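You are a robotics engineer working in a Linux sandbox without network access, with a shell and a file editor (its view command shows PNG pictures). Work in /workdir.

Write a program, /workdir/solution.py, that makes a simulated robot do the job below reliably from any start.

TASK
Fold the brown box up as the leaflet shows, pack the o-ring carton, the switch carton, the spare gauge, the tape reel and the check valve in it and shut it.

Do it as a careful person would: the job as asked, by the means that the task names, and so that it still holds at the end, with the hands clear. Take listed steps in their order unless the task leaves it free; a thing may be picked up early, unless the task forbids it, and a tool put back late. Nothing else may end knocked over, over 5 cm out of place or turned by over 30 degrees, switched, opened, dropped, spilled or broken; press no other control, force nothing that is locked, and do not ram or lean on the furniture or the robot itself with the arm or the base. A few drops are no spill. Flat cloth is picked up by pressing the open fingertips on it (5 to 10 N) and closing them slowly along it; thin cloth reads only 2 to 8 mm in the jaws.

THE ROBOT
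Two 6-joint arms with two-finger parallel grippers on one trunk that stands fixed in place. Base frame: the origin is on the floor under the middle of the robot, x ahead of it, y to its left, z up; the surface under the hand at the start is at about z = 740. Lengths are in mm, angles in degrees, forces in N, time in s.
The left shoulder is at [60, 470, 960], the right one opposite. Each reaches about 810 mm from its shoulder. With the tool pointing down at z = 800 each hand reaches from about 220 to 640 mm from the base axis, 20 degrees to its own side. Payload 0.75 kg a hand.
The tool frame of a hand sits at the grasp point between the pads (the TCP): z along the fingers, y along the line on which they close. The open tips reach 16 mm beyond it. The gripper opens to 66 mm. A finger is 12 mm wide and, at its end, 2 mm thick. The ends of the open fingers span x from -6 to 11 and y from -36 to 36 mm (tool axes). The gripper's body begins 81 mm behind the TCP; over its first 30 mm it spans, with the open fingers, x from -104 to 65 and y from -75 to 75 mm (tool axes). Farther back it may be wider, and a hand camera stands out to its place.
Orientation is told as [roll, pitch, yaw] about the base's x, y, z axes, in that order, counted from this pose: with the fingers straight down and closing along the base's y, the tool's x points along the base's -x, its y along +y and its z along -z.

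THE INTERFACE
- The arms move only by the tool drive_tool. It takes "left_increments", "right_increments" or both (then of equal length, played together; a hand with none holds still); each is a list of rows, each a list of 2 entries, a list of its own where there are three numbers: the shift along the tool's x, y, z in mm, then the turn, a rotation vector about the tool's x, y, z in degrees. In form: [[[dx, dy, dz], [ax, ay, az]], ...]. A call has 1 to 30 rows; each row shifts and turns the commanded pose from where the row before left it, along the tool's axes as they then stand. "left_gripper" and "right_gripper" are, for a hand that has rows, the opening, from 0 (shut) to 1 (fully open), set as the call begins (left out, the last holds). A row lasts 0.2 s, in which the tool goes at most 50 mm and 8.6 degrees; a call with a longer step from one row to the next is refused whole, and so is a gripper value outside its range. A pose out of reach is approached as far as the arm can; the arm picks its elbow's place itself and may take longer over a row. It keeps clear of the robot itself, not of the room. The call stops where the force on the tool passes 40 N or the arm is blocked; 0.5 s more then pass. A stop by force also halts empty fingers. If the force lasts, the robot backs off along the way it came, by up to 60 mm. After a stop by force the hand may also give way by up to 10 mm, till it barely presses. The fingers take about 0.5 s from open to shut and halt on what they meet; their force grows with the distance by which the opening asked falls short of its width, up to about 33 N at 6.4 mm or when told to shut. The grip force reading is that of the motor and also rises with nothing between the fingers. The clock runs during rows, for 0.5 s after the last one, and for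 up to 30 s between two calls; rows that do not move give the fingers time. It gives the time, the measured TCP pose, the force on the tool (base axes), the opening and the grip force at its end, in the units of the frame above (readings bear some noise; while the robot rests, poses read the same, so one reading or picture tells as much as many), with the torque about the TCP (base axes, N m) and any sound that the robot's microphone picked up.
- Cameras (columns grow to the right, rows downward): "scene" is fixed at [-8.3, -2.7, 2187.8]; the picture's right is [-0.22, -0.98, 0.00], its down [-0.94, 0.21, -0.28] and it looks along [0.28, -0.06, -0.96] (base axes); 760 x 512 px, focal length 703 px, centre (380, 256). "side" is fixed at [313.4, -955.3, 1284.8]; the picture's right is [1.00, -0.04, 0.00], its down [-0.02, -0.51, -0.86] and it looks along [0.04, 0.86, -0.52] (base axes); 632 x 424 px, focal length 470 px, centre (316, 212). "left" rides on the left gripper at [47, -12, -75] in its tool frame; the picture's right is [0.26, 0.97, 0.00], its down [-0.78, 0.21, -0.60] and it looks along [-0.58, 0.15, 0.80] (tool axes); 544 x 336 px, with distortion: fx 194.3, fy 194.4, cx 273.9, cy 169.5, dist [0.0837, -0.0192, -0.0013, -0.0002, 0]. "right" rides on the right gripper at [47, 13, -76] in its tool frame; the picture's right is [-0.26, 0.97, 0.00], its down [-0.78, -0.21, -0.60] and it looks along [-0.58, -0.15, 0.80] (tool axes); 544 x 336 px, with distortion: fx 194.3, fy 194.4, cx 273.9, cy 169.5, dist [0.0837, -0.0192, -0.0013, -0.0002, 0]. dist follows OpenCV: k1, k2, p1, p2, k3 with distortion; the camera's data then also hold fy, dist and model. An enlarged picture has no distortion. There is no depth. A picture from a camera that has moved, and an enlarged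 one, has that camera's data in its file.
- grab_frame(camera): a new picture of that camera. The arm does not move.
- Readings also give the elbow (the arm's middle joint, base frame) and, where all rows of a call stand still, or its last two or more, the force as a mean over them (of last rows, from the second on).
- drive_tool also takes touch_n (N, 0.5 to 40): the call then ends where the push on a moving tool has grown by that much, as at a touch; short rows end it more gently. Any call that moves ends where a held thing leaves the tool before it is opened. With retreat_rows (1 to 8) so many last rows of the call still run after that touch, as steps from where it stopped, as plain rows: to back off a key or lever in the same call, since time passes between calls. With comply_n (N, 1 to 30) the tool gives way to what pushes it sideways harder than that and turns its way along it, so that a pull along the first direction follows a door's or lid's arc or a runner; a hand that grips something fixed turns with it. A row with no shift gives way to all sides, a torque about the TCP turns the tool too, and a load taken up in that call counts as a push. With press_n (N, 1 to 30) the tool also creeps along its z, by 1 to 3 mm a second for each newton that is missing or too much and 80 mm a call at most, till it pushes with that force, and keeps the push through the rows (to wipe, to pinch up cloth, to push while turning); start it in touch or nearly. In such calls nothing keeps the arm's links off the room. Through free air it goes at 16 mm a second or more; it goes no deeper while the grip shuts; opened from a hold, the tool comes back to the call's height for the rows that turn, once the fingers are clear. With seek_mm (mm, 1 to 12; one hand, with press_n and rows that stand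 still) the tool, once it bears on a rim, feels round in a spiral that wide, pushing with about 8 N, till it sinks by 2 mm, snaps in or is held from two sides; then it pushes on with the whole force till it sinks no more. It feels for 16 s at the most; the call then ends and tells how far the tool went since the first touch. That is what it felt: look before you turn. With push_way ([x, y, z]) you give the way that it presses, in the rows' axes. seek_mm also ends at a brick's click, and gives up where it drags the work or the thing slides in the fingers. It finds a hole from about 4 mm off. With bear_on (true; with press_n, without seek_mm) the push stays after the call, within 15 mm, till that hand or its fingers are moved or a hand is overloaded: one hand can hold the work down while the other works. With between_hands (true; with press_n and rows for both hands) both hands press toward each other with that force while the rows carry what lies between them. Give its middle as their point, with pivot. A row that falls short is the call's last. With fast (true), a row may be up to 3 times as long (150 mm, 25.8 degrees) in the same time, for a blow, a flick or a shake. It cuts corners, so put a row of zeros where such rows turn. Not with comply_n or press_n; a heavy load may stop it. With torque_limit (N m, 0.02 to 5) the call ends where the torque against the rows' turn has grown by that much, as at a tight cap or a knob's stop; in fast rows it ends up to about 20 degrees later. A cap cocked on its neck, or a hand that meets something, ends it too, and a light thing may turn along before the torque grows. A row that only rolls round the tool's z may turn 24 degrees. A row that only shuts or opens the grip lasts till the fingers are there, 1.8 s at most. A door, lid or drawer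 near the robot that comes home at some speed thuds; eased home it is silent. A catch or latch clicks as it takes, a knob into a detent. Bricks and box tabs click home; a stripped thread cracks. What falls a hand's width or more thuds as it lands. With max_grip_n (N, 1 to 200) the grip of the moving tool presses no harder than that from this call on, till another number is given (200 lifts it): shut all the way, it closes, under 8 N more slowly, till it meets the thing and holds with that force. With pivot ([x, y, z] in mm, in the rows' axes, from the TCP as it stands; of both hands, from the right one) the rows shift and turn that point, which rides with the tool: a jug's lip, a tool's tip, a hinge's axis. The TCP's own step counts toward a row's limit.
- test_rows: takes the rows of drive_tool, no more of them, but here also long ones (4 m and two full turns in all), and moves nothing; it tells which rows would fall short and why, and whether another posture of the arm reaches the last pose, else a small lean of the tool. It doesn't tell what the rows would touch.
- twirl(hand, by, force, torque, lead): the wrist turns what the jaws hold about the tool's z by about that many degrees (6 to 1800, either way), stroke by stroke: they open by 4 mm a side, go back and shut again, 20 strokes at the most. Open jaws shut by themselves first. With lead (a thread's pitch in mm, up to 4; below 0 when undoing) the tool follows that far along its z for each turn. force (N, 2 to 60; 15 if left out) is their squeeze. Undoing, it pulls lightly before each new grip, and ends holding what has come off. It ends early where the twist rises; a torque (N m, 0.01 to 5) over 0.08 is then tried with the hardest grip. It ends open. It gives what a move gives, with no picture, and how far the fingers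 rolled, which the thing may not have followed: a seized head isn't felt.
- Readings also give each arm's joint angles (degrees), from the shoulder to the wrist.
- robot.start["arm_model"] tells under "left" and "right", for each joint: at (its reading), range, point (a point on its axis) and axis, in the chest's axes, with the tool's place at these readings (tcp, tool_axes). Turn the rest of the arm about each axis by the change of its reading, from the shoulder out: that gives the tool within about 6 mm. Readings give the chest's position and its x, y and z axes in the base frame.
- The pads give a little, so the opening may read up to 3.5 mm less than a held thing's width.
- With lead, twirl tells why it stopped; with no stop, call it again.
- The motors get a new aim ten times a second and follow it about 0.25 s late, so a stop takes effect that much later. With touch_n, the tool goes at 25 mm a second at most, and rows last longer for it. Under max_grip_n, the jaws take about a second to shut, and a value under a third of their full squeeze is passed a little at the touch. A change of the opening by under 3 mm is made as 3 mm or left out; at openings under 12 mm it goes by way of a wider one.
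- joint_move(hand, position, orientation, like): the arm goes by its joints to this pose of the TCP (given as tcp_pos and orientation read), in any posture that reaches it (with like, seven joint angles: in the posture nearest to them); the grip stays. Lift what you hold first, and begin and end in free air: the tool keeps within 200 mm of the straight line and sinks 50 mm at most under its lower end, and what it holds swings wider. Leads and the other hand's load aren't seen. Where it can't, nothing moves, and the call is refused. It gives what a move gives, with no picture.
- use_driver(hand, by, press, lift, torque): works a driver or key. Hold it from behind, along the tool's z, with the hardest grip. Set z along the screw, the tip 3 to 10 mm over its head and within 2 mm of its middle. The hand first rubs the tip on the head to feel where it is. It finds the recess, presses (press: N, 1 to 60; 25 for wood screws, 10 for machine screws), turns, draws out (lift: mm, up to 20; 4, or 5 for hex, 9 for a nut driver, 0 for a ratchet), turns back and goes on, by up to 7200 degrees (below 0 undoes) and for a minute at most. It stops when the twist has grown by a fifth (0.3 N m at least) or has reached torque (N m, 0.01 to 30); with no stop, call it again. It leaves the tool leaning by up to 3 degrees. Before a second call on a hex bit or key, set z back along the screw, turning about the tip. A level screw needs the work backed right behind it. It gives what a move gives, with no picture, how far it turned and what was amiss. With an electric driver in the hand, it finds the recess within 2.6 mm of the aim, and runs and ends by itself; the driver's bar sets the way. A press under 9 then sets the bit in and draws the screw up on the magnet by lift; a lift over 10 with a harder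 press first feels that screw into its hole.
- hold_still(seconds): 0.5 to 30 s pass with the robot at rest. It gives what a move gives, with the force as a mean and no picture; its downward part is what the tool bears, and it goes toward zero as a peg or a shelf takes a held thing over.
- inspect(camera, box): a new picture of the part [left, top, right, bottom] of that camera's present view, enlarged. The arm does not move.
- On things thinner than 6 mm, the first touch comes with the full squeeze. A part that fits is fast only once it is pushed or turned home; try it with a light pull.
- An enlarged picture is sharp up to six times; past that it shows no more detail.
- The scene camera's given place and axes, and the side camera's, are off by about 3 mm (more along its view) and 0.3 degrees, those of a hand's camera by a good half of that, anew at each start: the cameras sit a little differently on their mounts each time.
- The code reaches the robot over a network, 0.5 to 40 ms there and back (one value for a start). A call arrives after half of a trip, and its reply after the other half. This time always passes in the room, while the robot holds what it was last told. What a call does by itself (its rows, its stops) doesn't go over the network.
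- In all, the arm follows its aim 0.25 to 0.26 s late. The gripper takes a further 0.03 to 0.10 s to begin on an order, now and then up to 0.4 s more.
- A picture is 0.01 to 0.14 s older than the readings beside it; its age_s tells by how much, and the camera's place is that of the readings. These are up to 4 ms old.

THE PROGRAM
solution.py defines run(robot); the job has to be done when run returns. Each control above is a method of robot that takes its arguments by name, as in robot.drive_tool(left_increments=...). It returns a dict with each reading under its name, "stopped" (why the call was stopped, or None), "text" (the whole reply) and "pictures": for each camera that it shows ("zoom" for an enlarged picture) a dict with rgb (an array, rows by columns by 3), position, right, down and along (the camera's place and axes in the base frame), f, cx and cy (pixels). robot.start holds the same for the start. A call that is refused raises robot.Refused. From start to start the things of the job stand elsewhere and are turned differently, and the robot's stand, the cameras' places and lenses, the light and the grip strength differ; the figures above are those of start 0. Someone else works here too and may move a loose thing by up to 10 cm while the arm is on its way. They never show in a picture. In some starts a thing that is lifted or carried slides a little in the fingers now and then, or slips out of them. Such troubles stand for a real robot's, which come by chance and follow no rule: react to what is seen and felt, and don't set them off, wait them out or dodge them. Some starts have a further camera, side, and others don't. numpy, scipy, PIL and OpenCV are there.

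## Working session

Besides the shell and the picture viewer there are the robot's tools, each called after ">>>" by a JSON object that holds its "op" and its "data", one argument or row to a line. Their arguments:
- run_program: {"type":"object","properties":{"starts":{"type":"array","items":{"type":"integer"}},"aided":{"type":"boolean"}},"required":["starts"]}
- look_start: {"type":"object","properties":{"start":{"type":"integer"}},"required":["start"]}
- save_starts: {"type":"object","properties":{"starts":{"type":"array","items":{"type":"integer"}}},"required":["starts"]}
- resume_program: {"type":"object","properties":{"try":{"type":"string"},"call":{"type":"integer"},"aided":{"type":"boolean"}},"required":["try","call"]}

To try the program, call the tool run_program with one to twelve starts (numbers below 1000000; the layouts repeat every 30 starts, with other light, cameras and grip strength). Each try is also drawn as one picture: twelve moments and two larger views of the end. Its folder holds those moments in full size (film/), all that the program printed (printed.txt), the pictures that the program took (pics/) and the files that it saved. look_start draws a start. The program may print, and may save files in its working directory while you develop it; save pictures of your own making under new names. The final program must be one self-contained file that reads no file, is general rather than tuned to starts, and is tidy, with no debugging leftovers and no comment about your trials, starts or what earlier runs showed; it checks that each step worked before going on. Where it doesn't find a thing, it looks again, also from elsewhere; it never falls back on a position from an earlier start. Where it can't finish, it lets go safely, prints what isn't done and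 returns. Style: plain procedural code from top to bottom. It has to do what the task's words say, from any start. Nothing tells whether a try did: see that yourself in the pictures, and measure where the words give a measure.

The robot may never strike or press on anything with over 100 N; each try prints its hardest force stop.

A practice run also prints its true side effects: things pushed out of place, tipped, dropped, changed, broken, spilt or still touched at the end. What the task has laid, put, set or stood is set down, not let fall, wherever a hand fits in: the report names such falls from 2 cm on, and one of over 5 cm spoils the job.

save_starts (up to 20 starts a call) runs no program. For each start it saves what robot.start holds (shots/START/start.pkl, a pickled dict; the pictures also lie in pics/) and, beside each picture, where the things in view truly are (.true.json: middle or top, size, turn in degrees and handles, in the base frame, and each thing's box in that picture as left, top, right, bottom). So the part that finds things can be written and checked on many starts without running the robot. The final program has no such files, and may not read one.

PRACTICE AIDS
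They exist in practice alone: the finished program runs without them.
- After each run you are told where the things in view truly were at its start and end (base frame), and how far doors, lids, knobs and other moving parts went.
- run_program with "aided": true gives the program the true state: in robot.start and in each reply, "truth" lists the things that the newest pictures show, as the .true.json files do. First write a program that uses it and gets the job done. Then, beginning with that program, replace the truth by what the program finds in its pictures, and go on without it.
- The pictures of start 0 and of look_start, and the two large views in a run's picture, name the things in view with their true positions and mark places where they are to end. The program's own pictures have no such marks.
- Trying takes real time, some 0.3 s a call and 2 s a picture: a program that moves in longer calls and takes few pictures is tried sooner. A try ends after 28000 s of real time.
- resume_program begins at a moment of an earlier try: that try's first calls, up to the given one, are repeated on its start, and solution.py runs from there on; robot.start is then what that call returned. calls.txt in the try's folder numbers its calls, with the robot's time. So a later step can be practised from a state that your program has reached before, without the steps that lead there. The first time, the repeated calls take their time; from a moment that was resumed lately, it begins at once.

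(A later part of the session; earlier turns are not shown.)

```bash
cd /workdir; ls; wc -l *.py; cat core.py
```

```text
box.py
boxpose.json
calres.pkl
core.py
dev.py
geo_fit.py
idfit.py
lib.py
mont.py
ops.py
ops_pinch_old.py
pics
plan.py
runs
see.py
shots
solution.py
start0
t1.py
t2.py
t3.py
t4.py
t5.py
t6.py
t7.py
tools.py
v
  231 box.py
  220 core.py
   70 dev.py
   23 geo_fit.py
   33 idfit.py
  121 lib.py
   15 mont.py
  269 ops.py
  282 ops_pinch_old.py
   90 plan.py
  219 see.py
   14 solution.py
   16 t1.py
   17 t2.py
   19 t3.py
   27 t4.py
   10 t5.py
   12 t6.py
   16 t7.py
    5 tools.py
 1709 total
from types import SimpleNamespace

import cv2
import numpy as np
from scipy.optimize import least_squares
from scipy.spatial import ConvexHull
from scipy.spatial.transform import Rotation

HANDS = ("left", "right")
SHOULDER = {"left": np.array([60.0, 470.0, 960.0]), "right": np.array([60.0, -470.0, 960.0])}
SENSE = {"left": -1.0, "right": 1.0}
DOWN = np.diag([-1.0, 1.0, -1.0])
TIP = np.array([2.5, 0.0, 16.0])
UP = np.array([0.0, 0.0, 1.0])
STIFFNESS = np.array([43.0, 265.0, 227.0, 10.4, 37.0, 10.4])
TABLE = 740.0

S = SimpleNamespace()


class Trouble(Exception):
    """A step that cannot be finished."""


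def unit(v):
    v = np.asarray(v, float)
    return v / np.linalg.norm(v)


def turn(axis, degrees):
    return cv2.Rodrigues(np.asarray(axis, float) * np.radians(degrees))[0]


def rot_y(a):
    c, s = np.cos(a), np.sin(a)
    return np.array([[c, 0, s], [0, 1, 0], [-s, 0, c]])


def rot_z(a):
    c, s = np.cos(a), np.sin(a)
    return np.array([[c, -s, 0], [s, c, 0], [0, 0, 1]])


def rotvec(R):
    return Rotation.from_matrix(R).as_rotvec()


def wrap(degrees):
    return (degrees + 180.0) % 360.0 - 180.0


def frame(z, y):
    """Tool axes with the fingers along z, closing as nearly as may be along y."""
    z = unit(z)
    y = np.asarray(y, float)
    y = unit(y - (y @ z) * z)
    return np.column_stack([np.cross(y, z), y, z])


def lean(azimuth, tilt, roll=0.0):
    """Tool axes with the fingers leaning from straight down toward an azimuth."""
    a, t, r = np.radians([azimuth, tilt, roll])
    return rot_z(a) @ rot_y(-t) @ DOWN @ rot_z(r)


def forward(hand, q):
    """Fingertip pose, and the elbow's and wrist's places, at these joint angles."""
    a = np.radians(q)
    waist = rot_z(SENSE[hand] * a[0])
    fore = waist @ rot_y(a[1] + a[2])
    R = fore @ rot_z(SENSE[hand] * a[3]) @ rot_y(a[4]) @ rot_z(SENSE[hand] * a[5])
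    elbow = SHOULDER[hand] + waist @ rot_y(a[1]) @ [59.5, 0.0, 300.0]
    wrist = elbow + 300.0 * fore[:, 2]
    return wrist + 200.0 * R[:, 2] + R @ TIP, R, elbow, wrist


def inverse(hand, p, R):
    """Joint angles for a fingertip pose, elbow up; also the shoulder-to-wrist span."""
    w = p - R @ TIP - 200.0 * R[:, 2] - SHOULDER[hand]
    azimuth, span = np.arctan2(w[1], w[0]), np.linalg.norm(w)
    upper, kink = np.hypot(300.0, 59.5), np.arctan2(59.5, 300.0)
    bend = np.arccos(np.clip((span**2 - upper**2 - 300.0**2) / (600.0 * upper), -1, 1))
    lift = np.arctan2(np.hypot(w[0], w[1]), w[2]) - kink
    lift -= np.arctan2(300.0 * np.sin(bend), upper + 300.0 * np.cos(bend))
    M = (rot_z(azimuth) @ rot_y(lift + bend + kink)).T @ R
    s = SENSE[hand]
    q = [s * azimuth, lift, bend + kink, s * np.arctan2(M[1, 2], M[0, 2]),
         np.arccos(np.clip(M[2, 2], -1, 1)), s * np.arctan2(M[2, 1], -M[2, 0])]
    return np.degrees(q), span


def sag_and_play(q):
    """How far each joint rests from its aim under gravity, and its friction's dead band."""
    a = np.radians(q)
    fore = np.sin(a[1] + a[2])
    hand = fore * np.cos(a[4]) + np.cos(a[1] + a[2]) * np.sin(a[4]) * np.cos(a[3])
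    lift = 0.87 * np.sin(a[1]) + 0.95 * fore + 0.15 * hand - 0.12
    sag = np.array([0, lift, 0.37 * fore + 0.16 * hand + 0.25, 0, 0, 0])
    return sag, np.array([0.24, 0.25 + 0.38 * lift, 0.4, 0.09, 0.06, 0.28])


def give(hand, q, force):
    """The joints' deflection (degrees) at which the fingertip pushes with this force."""
    p = forward(hand, q)[0]
    levers = np.array([forward(hand, q + 0.01 * e)[0] - p for e in np.eye(6)])
    return np.degrees(levers @ force / np.radians(0.01) / 1000.0 / STIFFNESS)


def read_joints(hand):
    R = Rotation.from_euler("xyz", S.reply[hand + "_orientation"], degrees=True).as_matrix() @ DOWN
    return inverse(hand, np.array(S.reply[hand + "_tcp_pos"]) + R @ TIP, R)[0]


def true_pose(hand, q):
    return forward(hand, q + S.offset[hand])[:2]


def joints_for(hand, p, R):
    return inverse(hand, p, R)[0] - S.offset[hand]


def where(hand):
    """Where the fingertips are now."""
    return true_pose(hand, read_joints(hand))


def take_over(hand, command):
    """Start steering a hand whose commanded joint angles are known."""
    q = read_joints(hand)
    S.arm[hand] = SimpleNamespace(command=forward(hand, command)[:2], wish=q, way=np.zeros(6),
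                                  trim=np.zeros(6), goal=(*true_pose(hand, q), np.zeros(3)))


def begin(robot):
    S.robot, S.reply, S.arm = robot, robot.start, {}
    S.offset = {hand: np.zeros(6) for hand in HANDS}
    for hand in HANDS:
        p, R = forward(hand, read_joints(hand))[:2]
        S.reply = robot.joint_move(hand=hand, position=(p - R @ TIP + 15 * UP).tolist(),
                                   orientation=Rotation.from_matrix(R @ DOWN).as_euler("xyz", degrees=True).tolist())
        take_over(hand, inverse(hand, p + 15 * UP, R)[0])


def line(start, end, pace):
    """Steps (place, axes, push), one for each row, on the straight way between two steps."""
    spin = rotvec(end[1] @ start[1].T)
    n = int(np.ceil(max(1, np.linalg.norm(end[0] - start[0]) / pace,
                        np.linalg.norm(end[2] - start[2]) / 2.5,
                        np.degrees(np.linalg.norm(spin)) / min(6.0, 0.6 * pace + 1.0))))
    return [(start[0] + (end[0] - start[0]) * k / n, cv2.Rodrigues(spin * k / n)[0] @ start[1],
             start[2] + (end[2] - start[2]) * k / n) for k in range(1, n + 1)]


def route(hand, points, pace=25.0):
    """Steps from the hand's goal through points: (place, axes, push); None keeps what was."""
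    steps = [S.arm[hand].goal]
    for point in points:
        point = (point + (None, None))[:3] if isinstance(point, tuple) else (point, None, None)
        end = tuple(old if new is None else np.asarray(new, float) for old, new in zip(steps[-1], point))
        steps += line(steps[-1], end, pace)
    return steps[1:]


def row_for(hand, step):
    """The row that brings the hand to its next step, allowing for sag and friction."""
    arm = S.arm[hand]
    q = joints_for(hand, step[0], step[1])
    wish = q + give(hand, q, step[2]) if step[2].any() else q
    arm.way = np.clip(arm.way + (wish - arm.wish) / 0.05, -1, 1)
    sag, play = sag_and_play(q)
    p, R = forward(hand, wish - sag + play * arm.way + arm.trim)[:2]
    p0, R0 = arm.command
    arm.command, arm.wish, arm.goal = (p, R), wish, step
    return [(R0.T @ (p - R @ TIP - p0 + R0 @ TIP)).tolist(), np.degrees(rotvec(R0.T @ R)).tolist()]


def drive(paths, grips=None, wait=2, **options):
    """Play steps for one hand or both; grips are openings in mm."""
    count = max(len(path) for path in paths.values()) + wait
    for hand in paths:
        paths[hand] = paths[hand] or [S.arm[hand].goal]
    rows = {hand: [row_for(hand, step) for step in path] + [[[0, 0, 0], [0, 0, 0]]] * (count - len(path))
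            for hand, path in paths.items()}
    for k in range(0, count, 30):
        call = {hand + "_increments": rows[hand][k:k + 30] for hand in rows}
        call.update({hand + "_gripper": opening / 66.0 for hand, opening in (grips or {}).items()})
        S.reply = S.robot.drive_tool(**call, **options)
        heard(S.reply)
        if S.reply["stopped"] or "out of reach" in S.reply["text"]:
            for hand in paths:
                take_over(hand, read_joints(hand))
            raise Trouble(S.reply["stopped"] or "a pose is out of reach")


def heard(reply):
    pass


def move(hand, *points, pace=25.0, grip=None, wait=2, **options):
    drive({hand: route(hand, points, pace)}, None if grip is None else {hand: grip}, wait, **options)


def swing(hand, pose, pace=5.0):
    """Poses on the way that the joints take to a pose."""
    a, b = joints_for(hand, *S.arm[hand].goal[:2]), joints_for(hand, *pose)
    n = int(np.ceil(max(1, np.max(np.abs(b - a) / np.array([0.6, 0.6, 0.8, 1, 0.8, 1])) / pace)))
    poses = [true_pose(hand, a + (b - a) * k / n) for k in range(1, n)] + [pose]
    return route(hand, poses, 36.0)


def settle(hand, within=0.8, tries=2):
    """In free air, take up what the hand still lacks of its goal."""
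    arm = S.arm[hand]
    for _ in range(tries):
        if np.linalg.norm(where(hand)[0] - arm.goal[0]) < within:
            return
        q = read_joints(hand)
        arm.trim += arm.wish - q
        arm.wish = q
        drive({hand: [arm.goal]})
```

```bash
cd /workdir; cat box.py; cat plan.py
```

```text
# The blank in its own axes (y toward the lid): parent, a point on the crease, way outward, outline.
def mirrored(outline):
    return [(-x, y) for x, y in outline][::-1]


SIDE = [(101.5, -83.2), (154.4, -83.2), (154.4, 83.2), (101.5, 83.2)]
EAR = [(104.8, 83.3), (152.6, 83.3), (152.6, 122.6), (142.6, 143.1), (104.8, 143.1)]
FRONT_EAR = [(x, -y) for x, y in EAR][::-1]
WING = [(97, 146), (105, 147.4), (114.9, 153.7), (124, 164), (133, 178), (141.7, 195.4), (141.3, 278.5), (97, 295.8)]
PANELS = {
    "base": (None, (0, 0), (0, 1), [(-101.5, -86.5), (101.5, -86.5), (101.5, 86.5), (-101.5, 86.5)]),
    "side+": ("base", (101.5, 0), (1, 0), SIDE),
    "side-": ("base", (-101.5, 0), (-1, 0), mirrored(SIDE)),
    "front ear+": ("side+", (0, -83.25), (0, -1), FRONT_EAR),
    "front ear-": ("side-", (0, -83.25), (0, -1), mirrored(FRONT_EAR)),
    "back ear+": ("side+", (0, 83.25), (0, 1), EAR),
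    "back ear-": ("side-", (0, 83.25), (0, 1), mirrored(EAR)),
    "front": ("base", (0, -86.5), (0, -1), [(-103, -139.5), (103, -139.5), (103, -86.5), (-103, -86.5)]),
    "rim": ("front", (0, -139.5), (0, -1), [(-99, -146.3), (99, -146.3), (99, -139.5), (-99, -139.5)]),
    "inner": ("rim", (0, -146.3), (0, -1), [(-96, -197.5), (96, -197.5), (99, -146.3), (-99, -146.3)]),
    "back": ("base", (0, 86.5), (0, 1), [(-101.2, 86.5), (101.2, 86.5), (101.2, 139.6), (-101.2, 139.6)]),
    "lid": ("back", (0, 139.6), (0, 1), [(-97.3, 139.6), (97.3, 139.6), (97.3, 302.5), (-97.3, 302.5)]),
    "wing+": ("lid", (97, 0), (1, 0), WING),
    "wing-": ("lid", (-97, 0), (-1, 0), mirrored(WING)),
    "flap": ("lid", (0, 302.5), (0, 1), [(-92, 302.5), (92, 302.5), (80, 347), (-80, 347)]),
}
POSE = ["x", "y", "yaw"]


def within(name, points, margin=0.0):
    """Which of these points, in the blank's axes, lie on a panel."""
    a = np.array(PANELS[name][3], float)
    along = np.roll(a, -1, 0) - a
    out = np.column_stack([along[:, 1], -along[:, 0]]) / np.linalg.norm(along, axis=1)[:, None]
    return (points[:, :2] @ out.T - (a * out).sum(1) <= margin).all(1)


def cut_edges(name):
    """Points every few mm along the cut edges of a panel, each with its outward direction."""
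    corners, rows = np.array(PANELS[name][3], float), []
    for a, b in zip(corners, np.roll(corners, -1, 0)):
        n, along = max(1, int(np.linalg.norm(b - a) / 4)), unit(b - a)
        rows += [[*(a + (b - a) * (k + 0.5) / n), 0, along[1], -along[0], 0] for k in range(n)]
    rows = np.array(rows)
    keep = ~np.any([within(other, rows[:, :3] + rows[:, 3:]) for other in PANELS], 0)
    if name == "inner":
        rows[(rows[:, 1] < -197) & (abs(abs(rows[:, 0]) - 55.5) < 16), 1] -= 3.0
    return rows[keep]


EDGES = {name: cut_edges(name) for name in PANELS}


def flat_box(x, y, yaw):
    return {**dict.fromkeys(list(PANELS)[1:], 0.0), "x": x, "y": y, "yaw": yaw}


def placed(box):
    """Rotation and shift that take each panel from the blank's axes to where it is."""
    poses = {"base": (rot_z(np.radians(box["yaw"])), np.array([box["x"], box["y"], TABLE + 1.5]))}
    for name, (parent, point, (dx, dy), _) in list(PANELS.items())[1:]:
        R, t = poses[parent]
        bent, point = R @ turn((dy, -dx, 0), box[name]), np.array([*point, 0.0])
        poses[name] = (bent, t + R @ point - bent @ point)
    return poses


def hand_hulls(p, R, opening):
    """Corner points of the convex parts of a hand."""
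    def block(*rings):
        return p + np.array([(x, y, z) for xs, ys, z in rings for x in xs for y in ys], float) @ R.T
    w = opening / 2
    fingers = [block(((-6, 6), (s * w, s * (w + 2)), 0), ((-21, 25), (s * (w + 3), s * (w + 24)), -55),
                     ((-25, 30), (s * (w + 4), s * (w + 24)), -88)) for s in (1, -1)]
    return fingers + [block(((-15, 35), (-75, 75), -88), ((-15, 35), (-75, 75), -117)),
                      block(((-104, 40), (-27, 27), -117), ((-104, 40), (-27, 27), -160)),
                      block(((45, 65), (-25, 25), -83), ((20, 65), (-25, 25), -117)),
                      block(((-35, 35), (-35, 35), -117), ((-35, 35), (-35, 35), -216))]


def other(hand):
    return HANDS[hand == "left"]


def arm_hulls(hand, pose=None, width=None):
    """Corner points of the convex parts of a hand and its arm, where they are or would be."""
    p, R = pose or where(hand)
    _, _, elbow, wrist = forward(hand, inverse(hand, p, R)[0])
    cube = 32 * np.array([(x, y, z) for x in (-1, 1) for y in (-1, 1) for z in (-1, 1)])
    links = [np.vstack([a + cube, b + cube]) for a, b in ((wrist, elbow), (elbow, SHOULDER[hand]))]
    return hand_hulls(p, R, opening(hand) if width is None else width) + links


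def box_point(x, y, z=0.0):
    """A place given in the box's axes, z from the table."""
    return rot_z(np.radians(S.box["yaw"])) @ [x, y, z] + [S.box["x"], S.box["y"], TABLE]


def camera_of(picture):
    return np.column_stack([picture[k] for k in ("right", "down", "along")]), np.array(picture["position"], float)


def project(picture, camera, points):
    """Pixel places of points."""
    local = (points - camera[1]) @ camera[0]
    x, y = local[:, :2].T / np.maximum(local[:, 2], 1.0)
    k1, k2, p1, p2 = picture.get("dist", np.zeros(5))[:4]
    r2 = np.minimum(x * x + y * y, 3.2)
    radial = 1 + k1 * r2 + k2 * r2 * r2
    x, y = x * radial + 2 * p1 * x * y + p2 * (r2 + 2 * x * x), y * radial + p1 * (r2 + 2 * y * y) + 2 * p2 * x * y
    return np.column_stack([picture["cx"] + picture["f"] * x, picture["cy"] + picture.get("fy", picture["f"]) * y])


def cardness(rgb):
    """High on the card's faces, near zero on the table and on cut edges."""
    red, green, blue = cv2.split(cv2.GaussianBlur(rgb.astype(np.float32), (0, 0), 0.6))
    table, card = (blue > 1.15 * red) & (blue > 40), (red > 1.35 * blue) & (red > 50) & (green > 0.65 * red)
    level = red - (np.median(red[table] / blue[table]) if table.sum() > 200 else 0.6) * blue
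    return level / (np.median(level[card]) if card.sum() > 200 else 100.0)


def first_hit(poses, eye, points, skip=None):
    """At what fraction of the way from the eye to each point a panel is met (inf for none)."""
    best = np.full(len(points), np.inf)
    for name, (R, t) in poses.items():
        if name != skip:
            origin, rays = (eye - t) @ R, (points - eye) @ R
            for face in (1.5, -1.5):
                k = (face - origin[2]) / np.where(abs(rays[:, 2]) < 1e-6, 1e-6, rays[:, 2])
                best = np.where((k > 0) & within(name, origin + k[:, None] * rays), np.minimum(best, k), best)
    return best


def edge_near(image, pixels, normal, reach):
    """Where the image falls most steeply along each normal, and whether that is a clear edge."""
    width = max(1.0, reach / 4)
    steps, n = np.arange(-reach - width, reach + width + 0.1, 0.5), int(2 * width)
    grid = (pixels[:, None] + steps[:, None] * normal[:, None]).astype(np.float32)
    total = cv2.remap(image, grid, None, cv2.INTER_LINEAR, borderValue=np.nan)
    blind = np.cumsum(np.isnan(total), 1)
    total = np.cumsum(np.clip(np.nan_to_num(total), -0.2, 1.3), 1)
    step = (2 * total[:, n:-n] - total[:, :-2 * n] - total[:, 2 * n:]) / n
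    step[blind[:, 2 * n:] > blind[:, :-2 * n]] = 0
    offsets = steps[n:-n] + 0.25
    k = np.clip(np.argmax(step * (1 - 0.3 * (offsets / reach) ** 2), 1), 1, len(offsets) - 2)
    before, peak, after = (step[np.arange(len(k)), k + d] for d in (-1, 0, 1))
    shift = offsets[k] + 0.25 * (before - after) / np.minimum(before - 2 * peak + after, -1e-6)
    good = (peak > 0.2) & (peak >= np.maximum(before, after)) & (np.minimum(before, after) > 0)
    return pixels + shift[:, None] * normal, good


def normals(picture, camera, points, along):
    """Pixel places of points on edges, and the unit normals of the edges there."""
    pixels = project(picture, camera, points)
    tangent = project(picture, camera, points + along) - pixels
    return pixels, tangent[:, ::-1] * [1, -1] / (np.linalg.norm(tangent, axis=1)[:, None] + 1e-9)


def find_edges(view, camera, poses, reach, names=tuple(PANELS)[1:]):
    """Look for the box's cut edges near where they should be: (panel, points, pixels, normals)."""
    found, eye, width = [], camera[1], max(1.0, reach / 4)
    for name in names:
        R, t = poses[name]
        facing = np.sign((eye - t) @ R[:, 2])
        local = EDGES[name][:, :3] + 1.5 * facing * UP
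        points, out = local @ R.T + t, EDGES[name][:, 3:] @ R.T
        pixels, normal = normals(view.picture, camera, points, np.cross(R[:, 2], out))
        scale = ((project(view.picture, camera, points + out) - pixels) * normal).sum(1)
        normal, scale = normal * np.sign(scale)[:, None], abs(scale) + 1e-6
        cut = ((project(view.picture, camera, points - 3 * facing * R[:, 2]) - pixels) * normal).sum(1)
        clear = np.isinf(first_hit(poses, eye, points + out * (2 * width / scale)[:, None], name))
        good = (clear | (cut > 1.5 * width)) & (first_hit(poses, eye, points, name) > 0.99)
        good &= (25 * scale > 2 * width) & ((points - eye) @ camera[0][:, 2] > 20)
        if good.any():
            pixels, seen = edge_near(view.card, pixels[good], normal[good], reach)
            found.append((name, local[good][seen], pixels[seen], normal[good][seen]))
    return found


def fit(views, model, spread, reaches):
    """Adjust numbers, each of a known spread about zero, till the box's edges lie on those in the views.

    The model gives, for these numbers, the box and each view's camera. Also returned: the numbers'
    remaining spread, and for each panel how many edge points agree.
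    """
    def misses(numbers, edges):
        box, cameras = model(numbers)
        poses = placed(box)
        return np.concatenate([np.zeros(0)] + [
            ((project(view.picture, camera, local @ poses[name][0].T + poses[name][1]) - pixels) * normal).sum(1)
            for view, camera, found in zip(views, cameras, edges) for name, local, pixels, normal in found])
    numbers, spread = np.zeros(len(spread)), np.array(spread, float)
    for reach in reaches:
        box, cameras = model(numbers)
        edges = [find_edges(view, camera, placed(box), reach) for view, camera in zip(views, cameras)]
        miss = misses(numbers, edges)
        slopes = np.array([misses(numbers + 0.01 * e * spread, edges) - miss for e in np.eye(len(spread))]).T / 0.01
        change, noise = np.zeros(len(spread)), max(0.6, reach / 6)
        for soft in (6, 4, 3, 2, 1.5, 1, 1):
            weight = 0.3 / noise**2 / (1 + ((miss + slopes @ change) / (soft * noise)) ** 2) ** 2
            normal = slopes.T @ (slopes * weight[:, None]) + np.eye(len(spread))
            change = np.linalg.solve(normal, -slopes.T @ (miss * weight) - numbers / spread)
        numbers += change * spread
    names = np.array([name for found in edges for name, local, _, _ in found for _ in local])
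    agree = abs(miss + slopes @ change) < 1.0
    return numbers, spread * np.sqrt(np.diag(np.linalg.inv(normal))), {n: int(agree[names == n].sum()) for n in PANELS}


def view_of(picture, camera, hulls):
    """A picture made ready for fitting, blind where the robot's parts stand before the lens."""
    card = cardness(picture["rgb"])
    blind = np.zeros(card.shape, np.uint8)
    for corners in hulls:
        k = np.linspace(0, 1, 6)[:, None, None, None]
        points = (k * corners[:, None] + (1 - k) * corners[None]).reshape(-1, 3)
        points = points[(points - camera[1]) @ camera[0][:, 2] > 15]
        if len(points) > 2:
            pixels = np.clip(project(picture, camera, points), -3000, 4000)
            cv2.fillConvexPoly(blind, cv2.convexHull(pixels.astype(np.int32)), 1)
    dark = picture["rgb"].max(2) < 0.55 * np.percentile(picture["rgb"].max(2), 75)
    card[cv2.dilate(cv2.dilate(blind, np.ones((11, 11))) & dark, np.ones((5, 5))) > 0] = np.nan
    red, green, blue = cv2.split(cv2.GaussianBlur(picture["rgb"].astype(np.float32), (0, 0), 1.0))
    brown = ((red > 1.4 * blue) & (green > 0.65 * red) & (red > 0.95 * green)).astype(np.float32) - (blue > 1.05 * red)
    return SimpleNamespace(picture=picture, camera=camera, card=card, brown=brown * ~np.isnan(card))


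def shifted(camera, numbers):
    """A camera turned about its own place (degrees, base axes) and shifted."""
    return turn(numbers[:3], 1) @ camera[0], camera[1] + numbers[3:6]


def hand_solid(width):
    """The faces of a hand's convex parts, their corners, and points all over them, in tool axes."""
    width = round(width / 11) * 11
    if width not in SOLIDS:
        parts = hand_hulls(np.zeros(3), np.eye(3), width)
        faces = [np.unique(ConvexHull(part).equations.round(3), axis=0) for part in parts]
        grid = np.mgrid[-104:66:14, -75:76:15, -216:1:12].reshape(3, -1).T.astype(float)
        depth = np.min([(grid @ f[:, :3].T + f[:, 3]).max(1) for f in faces], 0)
        SOLIDS[width] = faces, np.vstack(parts), np.vstack(parts + [grid[(depth <= 1) & (depth > -11)]])
    return SOLIDS[width]


SOLIDS = {}


def room(pose, points):
    """How far a hand (place, axes, opening) is from the nearest of some points."""
    local = (points - pose[0]) @ pose[1]
    local = local[(abs(local - [-20, 0, -108]) < [145, 135, 168]).all(1)]
    if not len(local):
        return 60.0
    return min((local @ f[:, :3].T + f[:, 3]).max(1).min() for f in hand_solid(pose[2])[0])


def hand_points(poses):
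    """Points all over a hand as it takes these poses."""
    points = np.vstack([p + hand_solid(width)[2] @ R.T for p, R, width in poses])
    return points[np.unique(np.round(points / 12) @ [1e6, 1e3, 1], return_index=True)[1]]


def panel_grid(name):
    corners = np.array(PANELS[name][3], float)
    grid = np.mgrid[-160:160:12, -200:350:12].reshape(2, -1).T
    rim = [np.linspace(a, b, int(np.linalg.norm(b - a) / 7) + 2) for a, b in zip(corners, np.roll(corners, -1, 0))]
    points = np.vstack(rim + [grid[within(name, grid, -4)]])
    return np.column_stack([points, np.zeros(len(points))])


GRIDS = {name: panel_grid(name) for name in PANELS}


def card_points(box, names=PANELS):
    """Points on those parts of the named panels that stand off the table."""
    poses = placed(box)
    points = np.vstack([GRIDS[name] @ poses[name][0].T + poses[name][1] for name in names])
    return points[points[:, 2] > TABLE + 10]


def family(name):
    """A panel and all that hang on it."""
    return [name] + [n for child in PANELS if PANELS[child][0] == name for n in family(child)]


def shortfall(value, least, wanted):
    """0 for a margin as wide as wanted, 1 for the least that will do, and steeply more below that."""
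    k = max(0.0, (wanted - value) / (wanted - least))
    return k * k if k <= 1 else 10 * k


def strain(hand, poses):
    """How near an arm comes to its limits, to its stand or to the table in a series of poses."""
    solved = [inverse(hand, p, R) for p, R, _ in poses]
    q, span = np.array([s[0] for s in solved]), max(s[1] for s in solved)
    corners = np.vstack([p + (lambda c: c[c[:, 2] < -1])(hand_solid(width)[1]) @ R.T for p, R, width in poses])
    return (shortfall(-span, -594, -555) + shortfall(-q[:, 1].max(), -68, -60)
            + shortfall(q[:, 4].min(), 12, 25) + shortfall(-q[:, 4].max(), -121, -108)
            + shortfall(-abs(q[:, [3, 5]]).max(), -168, -150) + shortfall(-abs(np.diff(q, axis=0)).max(), -70, -25)
            + shortfall(np.maximum(corners[:, 0] - 175, corners[:, 2] - 855).min(), 0, 15)
            + shortfall(corners[:, 2].min() - TABLE, 5, 15))


def ranked(options, poses_of, obstacles):
    """Options (dislike, hand, ...) with their costs, best first; obstacles are (points, least, wanted)."""
    trials = [(option, poses_of(*option[1:])) for option in options]
    trials = sorted([(option[0] + strain(option[1], poses), option, poses) for option, poses in trials], key=lambda t: t[0])
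    results, best = [], np.inf
    for cost, option, poses in trials:
        if cost > best + 1:
            break
        cost += sum(shortfall(min(room(pose, points) for pose in poses), least, wanted) for points, least, wanted in obstacles)
        results.append((cost, option[1:]))
        best = min(best, cost)
    return sorted(results, key=lambda r: r[0])


def around():
    """The things on the table, as an obstacle."""
    return np.vstack([np.zeros((1, 3))] + list(S.things.values())), 4, 20
```

```bash
cd /workdir; cat see.py; cat dev.py
```

```text
def opening(hand):
    return S.reply[hand + "_gripper_width"]


def note_mounts(start):
    """Each hand camera's pose in its tool's axes."""
    S.mount, S.slip = {}, {hand: np.zeros(3) for hand in HANDS}
    for hand in HANDS:
        (p, R), (axes, eye) = forward(hand, read_joints(hand))[:2], camera_of(start["pictures"][hand])
        S.mount[hand] = (R.T @ axes, R.T @ (eye - p))


def hand_view(hand):
    """A view from a hand's camera, with the joint angles at which it was taken."""
    reply = S.robot.grab_frame(camera=hand)
    heard(reply)
    picture = reply["pictures"][hand]
    axes, eye = camera_of(picture)
    R = Rotation.from_matrix(axes @ S.mount[hand][0].T).as_matrix()
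    p = eye - R @ S.mount[hand][1]
    q = inverse(hand, p, R)[0]
    hulls = hand_hulls(*true_pose(hand, q), opening(hand))[:2] + arm_hulls(other(hand))
    view = view_of(picture, hand_camera(hand, q + S.offset[hand]), hulls)
    view.hand, view.q = hand, q
    return view


def hand_camera(hand, q):
    p, R = forward(hand, q)[:2]
    return R @ S.mount[hand][0], p + R @ (S.mount[hand][1] + S.slip[hand])


def scene_view(centre=None, half=0.0):
    """A view from the overhead camera: all of it, or enlarged about a place."""
    if centre is None:
        reply = S.robot.grab_frame(camera="scene")
        S.scene = picture = reply["pictures"]["scene"]
    else:
        corners = project(S.scene, shifted(camera_of(S.scene), S.scene_error),
                          centre + half * np.array([[1, 0, 0], [0, 1, 0], [-1, 0, 0], [0, -1, 0]]))
        middle, radius = corners.mean(0), np.linalg.norm(corners - corners.mean(0), axis=1).max()
        limit = np.array(S.scene["rgb"].shape[1::-1])
        box = np.concatenate([np.clip(middle - radius, 0, limit - 20), np.clip(middle + radius, 20, limit)])
        reply = S.robot.inspect(camera="scene", box=box.astype(int).tolist())
        picture = reply["pictures"]["zoom"]
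    heard(reply)
    view = view_of(picture, shifted(camera_of(picture), S.scene_error), arm_hulls("left") + arm_hulls("right"))
    view.hand = None
    return view


def from_above(view, image, z, step):
    """An image of a view laid out on a level plane; also the x and y of its rows and columns."""
    xs, ys = np.arange(100, 900, step), np.arange(-700, 700, step)
    grid = np.stack([*np.meshgrid(xs, ys, indexing="ij"), np.full((len(xs), len(ys)), z)], -1)
    pixels = project(view.picture, view.camera, grid.reshape(-1, 3)).reshape(len(xs), len(ys), 2)
    return cv2.remap(image, pixels.astype(np.float32), None, cv2.INTER_LINEAR), xs, ys


def search_box(view):
    """Find the box, folded as it is known to be, anywhere on the table."""
    score, xs, ys = from_above(view, view.brown, TABLE, 4.0)
    score, best = np.pad(score, 100), (-np.inf,)
    for yaw in range(0, 360, 3):
        shape = np.zeros((201, 201), np.uint8)
        for name, (R, t) in placed({**S.box, "x": 0, "y": 0, "yaw": yaw}).items():
            corners = np.array(PANELS[name][3]) @ R[:2, :2].T + t[:2]
            cv2.fillConvexPoly(shape, np.round(corners[:, ::-1] / 4 + 100).astype(np.int32), 1)
        pattern = 2.0 * shape - cv2.dilate(shape, np.ones((9, 9)))
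        _, value, _, (column, row) = cv2.minMaxLoc(cv2.matchTemplate(score, pattern.astype(np.float32), cv2.TM_CCORR))
        best = max(best, (value / abs(pattern).sum(), xs[row], ys[column], yaw))
    S.box.update(x=best[1], y=best[2], yaw=best[3])
    return best[0] > 0.5


def correct(hand, change):
    """Take a hand's joints to be off by so much more."""
    arm = S.arm[hand]
    loaded = inverse(hand, *arm.goal[:2])[0] + change
    S.offset[hand] = S.offset[hand] + change
    arm.goal = (*forward(hand, loaded)[:2], arm.goal[2])


def fit_box(views, spreads, reaches):
    """Fit the named measures of the box to views, and with them the joints of the hands that took them."""
    names, before = list(spreads), dict(S.box)

    def model(numbers):
        box = {**before, **{name: before[name] + change for name, change in zip(names, numbers)}}
        return box, [hand_camera(view.hand, view.q + S.offset[view.hand] + slack) if view.hand else shifted(view.camera, slack)
                     for view, slack in zip(views, numbers[len(names):].reshape(-1, 6))]
    slack = [[0.15, 0.3, 0.3, 0.6, 0.6, 0.6] if view.hand else [0.01, 0.01, 0.01, 0.2, 0.2, 0.2] for view in views]
    numbers, doubt, agree = fit(views, model, [*spreads.values(), *np.ravel(slack)], reaches)
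    S.box, cameras = model(numbers)
    seen(views, cameras, numbers[len(names):], agree)
    for view, slack in zip(views, numbers[len(names):].reshape(-1, 6)):
        if view.hand:
            correct(view.hand, slack)
    return agree


def outline_fits(view, poses):
    """How well the box's outline covers the brown in a view and leaves the table free, in square mm."""
    shape = np.zeros(view.brown.shape, np.uint8)
    for name, (R, t) in poses.items():
        corners = np.array(PANELS[name][3], float) @ R[:, :2].T + t
        cv2.fillConvexPoly(shape, np.round(project(view.picture, view.camera, corners) * 8).astype(np.int32), 1, shift=3)
    return view.brown[shape > 0].sum() * (np.linalg.norm(view.camera[1] - box_point(0, 0)) / view.picture["f"]) ** 2


def scan(views, name, low, high):
    """Set a fold to the angle at which the outline and edges of all that hangs on it fit best."""
    angles, scores = np.arange(low, high + 1, 2.0), []
    for angle in angles:
        poses = placed({**S.box, name: angle})
        scores.append(sum(outline_fits(view, poses) / 16 + sum(len(found[1]) for found in find_edges(view, view.camera, poses, 2, family(name)))
                          for view in views) - 0.1 * abs(angle - S.box[name]))
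    S.box[name] = angles[np.argmax(np.convolve(np.pad(scores, 1, "edge"), [1, 2, 1], "valid"))]


def bent():
    return [name for name in list(PANELS)[1:] if S.box[name]]


def look_over(*changed):
    """With the hands out of the way, see from above where the box lies and how these folds stand."""
    park()
    poses = placed(S.box)
    points = np.vstack([GRIDS[name] @ R.T + t for name, (R, t) in poses.items()])
    middle = (points.min(0) + points.max(0)) / 2
    views = [scene_view(middle, np.linalg.norm(points - middle, axis=1).max() + 10)]
    spreads = {"x": 8, "y": 8, "yaw": 3, **{name: 10 if name in changed else 2 for name in bent()}}
    fit_box(views, spreads, (16, 10, 6, 3))
    if changed:
        R, t = placed(S.box)[changed[0]]
        views.append(scene_view(R @ GRIDS[changed[0]].mean(0) + t, 150))
    for name in changed:
        scan(views, name, -40 if "ear" in name else 0.01, S.box[name] + 40)
    return fit_box(views, spreads, (4, 3, 2))


def look_close(*hands):
    """Bring these hands and the box to agree, by the hands' own cameras."""
    return fit_box([hand_view(hand) for hand in hands], {"x": 1.5, "y": 1.5, "yaw": 0.4, **dict.fromkeys(bent(), 3)}, (10, 6, 4, 3))


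def seen(views, cameras, slack=None, agree=None):
    pass


def finger_slip(hand, views):
    """How far a hand's camera sits off its stated place, from the outline of the open fingertips."""
    points, along = [], []
    for s in (1, -1):
        corners = np.array([(10.1, s * 45.2, -22), (6.5, s * 33, 0), (-4, s * 33, 0), (-11.8, s * 35.1, -22)])
        for a, b in zip(corners, corners[1:]):
            points += list(np.linspace(a, b, 12)[2:-2])
            along += [s * unit(a - b)] * 8
    points, picture, (axes, eye) = np.array(points), views[0].picture, S.mount[hand]
    bright = np.max([view.picture["rgb"].max(2) for view in views], 0).astype(np.float32)
    dark = np.clip(1.25 - 1.5 * bright / np.median(bright[:100]), 0, 1)
    slip = np.zeros(3)
    for reach in (14, 8, 4, 3):
        pixels, normal = normals(picture, (axes, eye + slip), points, np.array(along))
        pixels, good = edge_near(dark, pixels, normal, reach)
        slip = least_squares(lambda d: np.r_[((project(picture, (axes, eye + d), points) - pixels) * normal).sum(1)[good], d / 8],
                             slip, loss="soft_l1", f_scale=0.5).x
    return slip


def park(hands=HANDS):
    """Take hands up and out to their own sides."""
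    poses = {hand: (np.array([330.0, -SENSE[hand] * 560, 1020.0]), lean(SENSE[hand] * 10, 5)) for hand in hands}
    away = [hand for hand in hands if np.linalg.norm(S.arm[hand].goal[0] - poses[hand][0]) > 40]
    for hand in away:
        rise(hand)
    if away:
        drive({hand: swing(hand, poses[hand]) for hand in away})


def rise(hand, height=830.0):
    p = S.arm[hand].goal[0]
    if p[2] < height - 1:
        move(hand, (p, None, np.zeros(3)), p + (height - p[2]) * UP, wait=0)


def calibrate():
    """Find the blank, and learn from it how far the joints and cameras are off."""
    S.scene_error, S.box = np.zeros(6), flat_box(0, 0, 0)
    park()
    if not any(search_box(scene_view()) for _ in range(3)):
        raise Trouble("the blank is not to be seen")
    fit_box([scene_view()], {"x": 10, "y": 10, "yaw": 4}, (10, 6, 3, 2))
    overhead, views = scene_view(box_point(0, 70), 330), []
    for hand in HANDS:
        s = -SENSE[hand]
        for x, y, z, facing, azimuth, tilt in ((330, 280, 880, -50, 0, 0), (480, 210, 850, -115, -45, 15), (440, 60, 860, -90, -10, 25),
                                               (310, 70, 850, -15, -90, 20), (330, 150, 890, -45, 135, 15), (380, 200, 830, -75, -100, 25)):
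            R = lean(s * azimuth, tilt, s * (azimuth - facing))
            drive({hand: swing(hand, (np.array([x, s * y + 0.5 * S.box["y"], z]), R))}, {hand: 66}, wait=4)
            views.append(hand_view(hand))
        S.slip[hand] = finger_slip(hand, views[-6:])
        park([hand])

    def model(numbers):
        offset = dict(zip(HANDS, (numbers[3:9], numbers[9:15])))
        box = flat_box(*(numbers[:3] + [S.box[name] for name in POSE]))
        return box, [hand_camera(view.hand, view.q + offset[view.hand]) for view in views]
    numbers, _, agree = fit(views, model, [8, 8, 0.6] + [1, 1.5, 1.5, 3, 3, 3] * 2, (36, 30, 22, 14, 8, 5, 3, 3))
    S.box, cameras = model(numbers)
    seen(views, cameras)
    if sum(agree.values()) < 600:
        raise Trouble("the hand cameras do not show the blank")
    correct("left", numbers[3:9])
    correct("right", numbers[9:15])
    S.scene_error = fit([overhead], lambda numbers: (S.box, [shifted(overhead.camera, numbers)]),
                        [0.3, 0.3, 0.3, 3, 3, 6], (30, 20, 10, 5, 3))[0]
import pickle,json,time
np.set_printoptions(precision=1,suppress=True,linewidth=170)
TR={}
def heard(r):
    for t in r.get('truth',[]): TR[t['name']]=t
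    for l in r['text'].split('\n'):
        if not l.startswith(('time_s','left_','right_','chest','left joints allow','right joints allow','taken','stops so far')) and 'times;' not in l: print('  !!',l[:200])
SHORT={'right side':'side+','left side':'side-','right front ear':'front ear+','left front ear':'front ear-','right back ear':'back ear+','left back ear':'back ear-','front wall':'front','wall top':'rim','inner wall':'inner','back wall':'back','lid':'lid','lid flap':'flap','right lid wing':'wing+','left lid wing':'wing-'}
AB=lambda n:''.join(w[0] for w in n[:-1].split()).upper()+n[-1] if n[-1] in '+-' else n
def true_angles(): return {SHORT[n[10:]]:t['now'] for n,t in TR.items() if 'now' in t}
def angles(): return ' '.join('%s=%.0f'%(AB(n),a) for n,a in true_angles().items() if abs(a)>1)
def show(h,tag=''):
    p,R=where(h); b=TR.get('brown box',{}); g=S.arm[h].goal
    print(tag,h[0],'d',p-g[0],'rot',np.degrees(rotvec(R@g[1].T)),'F',np.array(S.reply.get(h+'_mean force',S.reply[h+'_contact_force'])),'w',S.reply[h+'_gripper_width'],S.reply[h+'_grasp_force'],'|',angles())
def proj(pic,P):
    D=np.asarray(P,float)-np.asarray(pic['position']); z=D@pic['along']
    return pic['cx']+pic['f']*(D@pic['right'])/z,pic['cy']+pic['f']*(D@pic['down'])/z
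CAMS={}
def zoom(cam,P,half):
    if cam not in CAMS: CAMS[cam]=S.robot.start['pictures'].get(cam) or S.robot.grab_frame(camera=cam)['pictures'][cam]
    pic=CAMS[cam]; P=np.array(P,float); u,v=proj(pic,P); w=pic['f']*half/np.linalg.norm(P-pic['position']); H,W=pic['rgb'].shape[:2]
    r=S.robot.inspect(camera=cam,box=[int(max(0,u-w)),int(max(0,v-w*.67)),int(min(W,u+w)),int(min(H,v+w*.67))]); heard(r)
    return r['pictures']['zoom']
NS=[0]
def snap(tag,half=170,hand=None):
    NS[0]+=1; im=np.ascontiguousarray(zoom('side',(S.arm[hand].goal[0]+box_point(0,0,30))/2 if hand else box_point(0,0,30),half)['rgb'][...,::-1]); im=cv2.resize(im,(600,400),interpolation=cv2.INTER_AREA)
    cv2.putText(im,tag,(4,18),0,.6,(0,0,255),2); cv2.imwrite('snap%02d.png'%NS[0],im)
    if hand: show(hand,tag)
    else: print(tag,angles())
def overlay(view,camera,box,reach=3,scale=None):
    scale=scale or (2 if view.picture['rgb'].shape[1]<600 else 1)
    im=view.picture['rgb'].copy(); im[np.isnan(view.card),2]+=40
    im=cv2.resize(im,None,fx=scale,fy=scale,interpolation=cv2.INTER_CUBIC); poses=placed(box)
    for name,(R,t) in poses.items():
        P=np.c_[np.array(PANELS[name][3],float),np.zeros(len(PANELS[name][3]))]; P[:,2]=1.5*np.sign((camera[1]-t)@R[:,2])
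        P=np.concatenate([np.linspace(a,b,14) for a,b in zip(P,np.roll(P,-1,0))])@R.T+t
        ok=((P-camera[1])@camera[0][:,2]>20)&(first_hit(poses,camera[1],P,name)>.97)
        px=(project(view.picture,camera,P)+.5)*scale-.5
        for a,b,o,o2 in zip(px,px[1:],ok,ok[1:]):
            if o and o2 and abs(a).max()<5000 and abs(b).max()<5000: cv2.line(im,tuple((a*16).astype(int)),tuple((b*16).astype(int)),(0,255,0),1,cv2.LINE_AA,4)
    for name,local,px,n in find_edges(view,camera,poses,reach):
        for p in px: cv2.circle(im,tuple(((p+.5)*scale-.5).round().astype(int)),1,(255,0,0),-1)
    return im
def sheet(ims,cols,name='v/a.png',width=None):
    if width: ims=[cv2.resize(i,(width,int(i.shape[0]*width/i.shape[1])),interpolation=cv2.INTER_AREA) for i in ims]
    h=max(i.shape[0] for i in ims); w=max(i.shape[1] for i in ims); out=np.zeros((h*-(-len(ims)//cols),w*cols,3),np.uint8)
    for k,i in enumerate(ims): out[k//cols*h:k//cols*h+i.shape[0],k%cols*w:k%cols*w+i.shape[1]]=i
    cv2.imwrite(name,out[...,::-1])
NV=[0]
def seen(views,cameras,slack=None,agree=None):
    NV[0]+=1; sheet([overlay(v,c,S.box) for v,c in zip(views,cameras)],min(3,len(views)),'look%02d.jpg'%NV[0],660)
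    b=TR.get('brown box'); ta=true_angles()
    if b: print('look%02d'%NV[0],''.join((v.hand or 's')[0] for v in views),sum(agree.values()) if agree else '',np.concatenate([np.zeros(0)]+[k for v,k in zip(views,slack.reshape(-1,6)) if v.hand]) if slack is not None else '','err',np.array([S.box['x']-b['centre'][0],S.box['y']-b['centre'][1],wrap(S.box['yaw']-b['yaw'])]),' '.join('%s=%.0f(%.0f)'%(AB(n),S.box[n],ta.get(n,0)) for n in list(PANELS)[1:] if abs(S.box[n])>1.5 or abs(ta.get(n,0))>1.5))
class Counted:
    def __init__(s,robot,n=0): s.r,s.n,s.start,s.Refused=robot,n,robot.start,robot.Refused
    def __getattr__(s,k):
        def f(**a):
            r=getattr(s.r,k)(**a); s.n+=1; return r
        return f
def save(tag):
    d=dict(vars(S)); r=d.pop('robot'); pickle.dump((d,TR,CAMS,r.n),open(f'state_{tag}.pkl','wb')); print('== saved',tag,'at call',r.n)
def load(robot,run,tag):
    d,t,c,n=pickle.load(open(f'/workdir/runs/{run}/state_{tag}.pkl','rb')); vars(S).update(d); TR.update(t); CAMS.update(c); S.robot=Counted(robot,n)

def true_things():
    S.things={}
    for n,t in TR.items():
        if not n.startswith('brown'):
            g=np.mgrid[-.5:.51:.25,-.5:.51:.25,-.5:.51:.5].reshape(3,-1).T*t['size']; S.things[n]=g@rot_z(np.radians(t['yaw'])).T+t['centre']
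def note(*a): print(*a)
```

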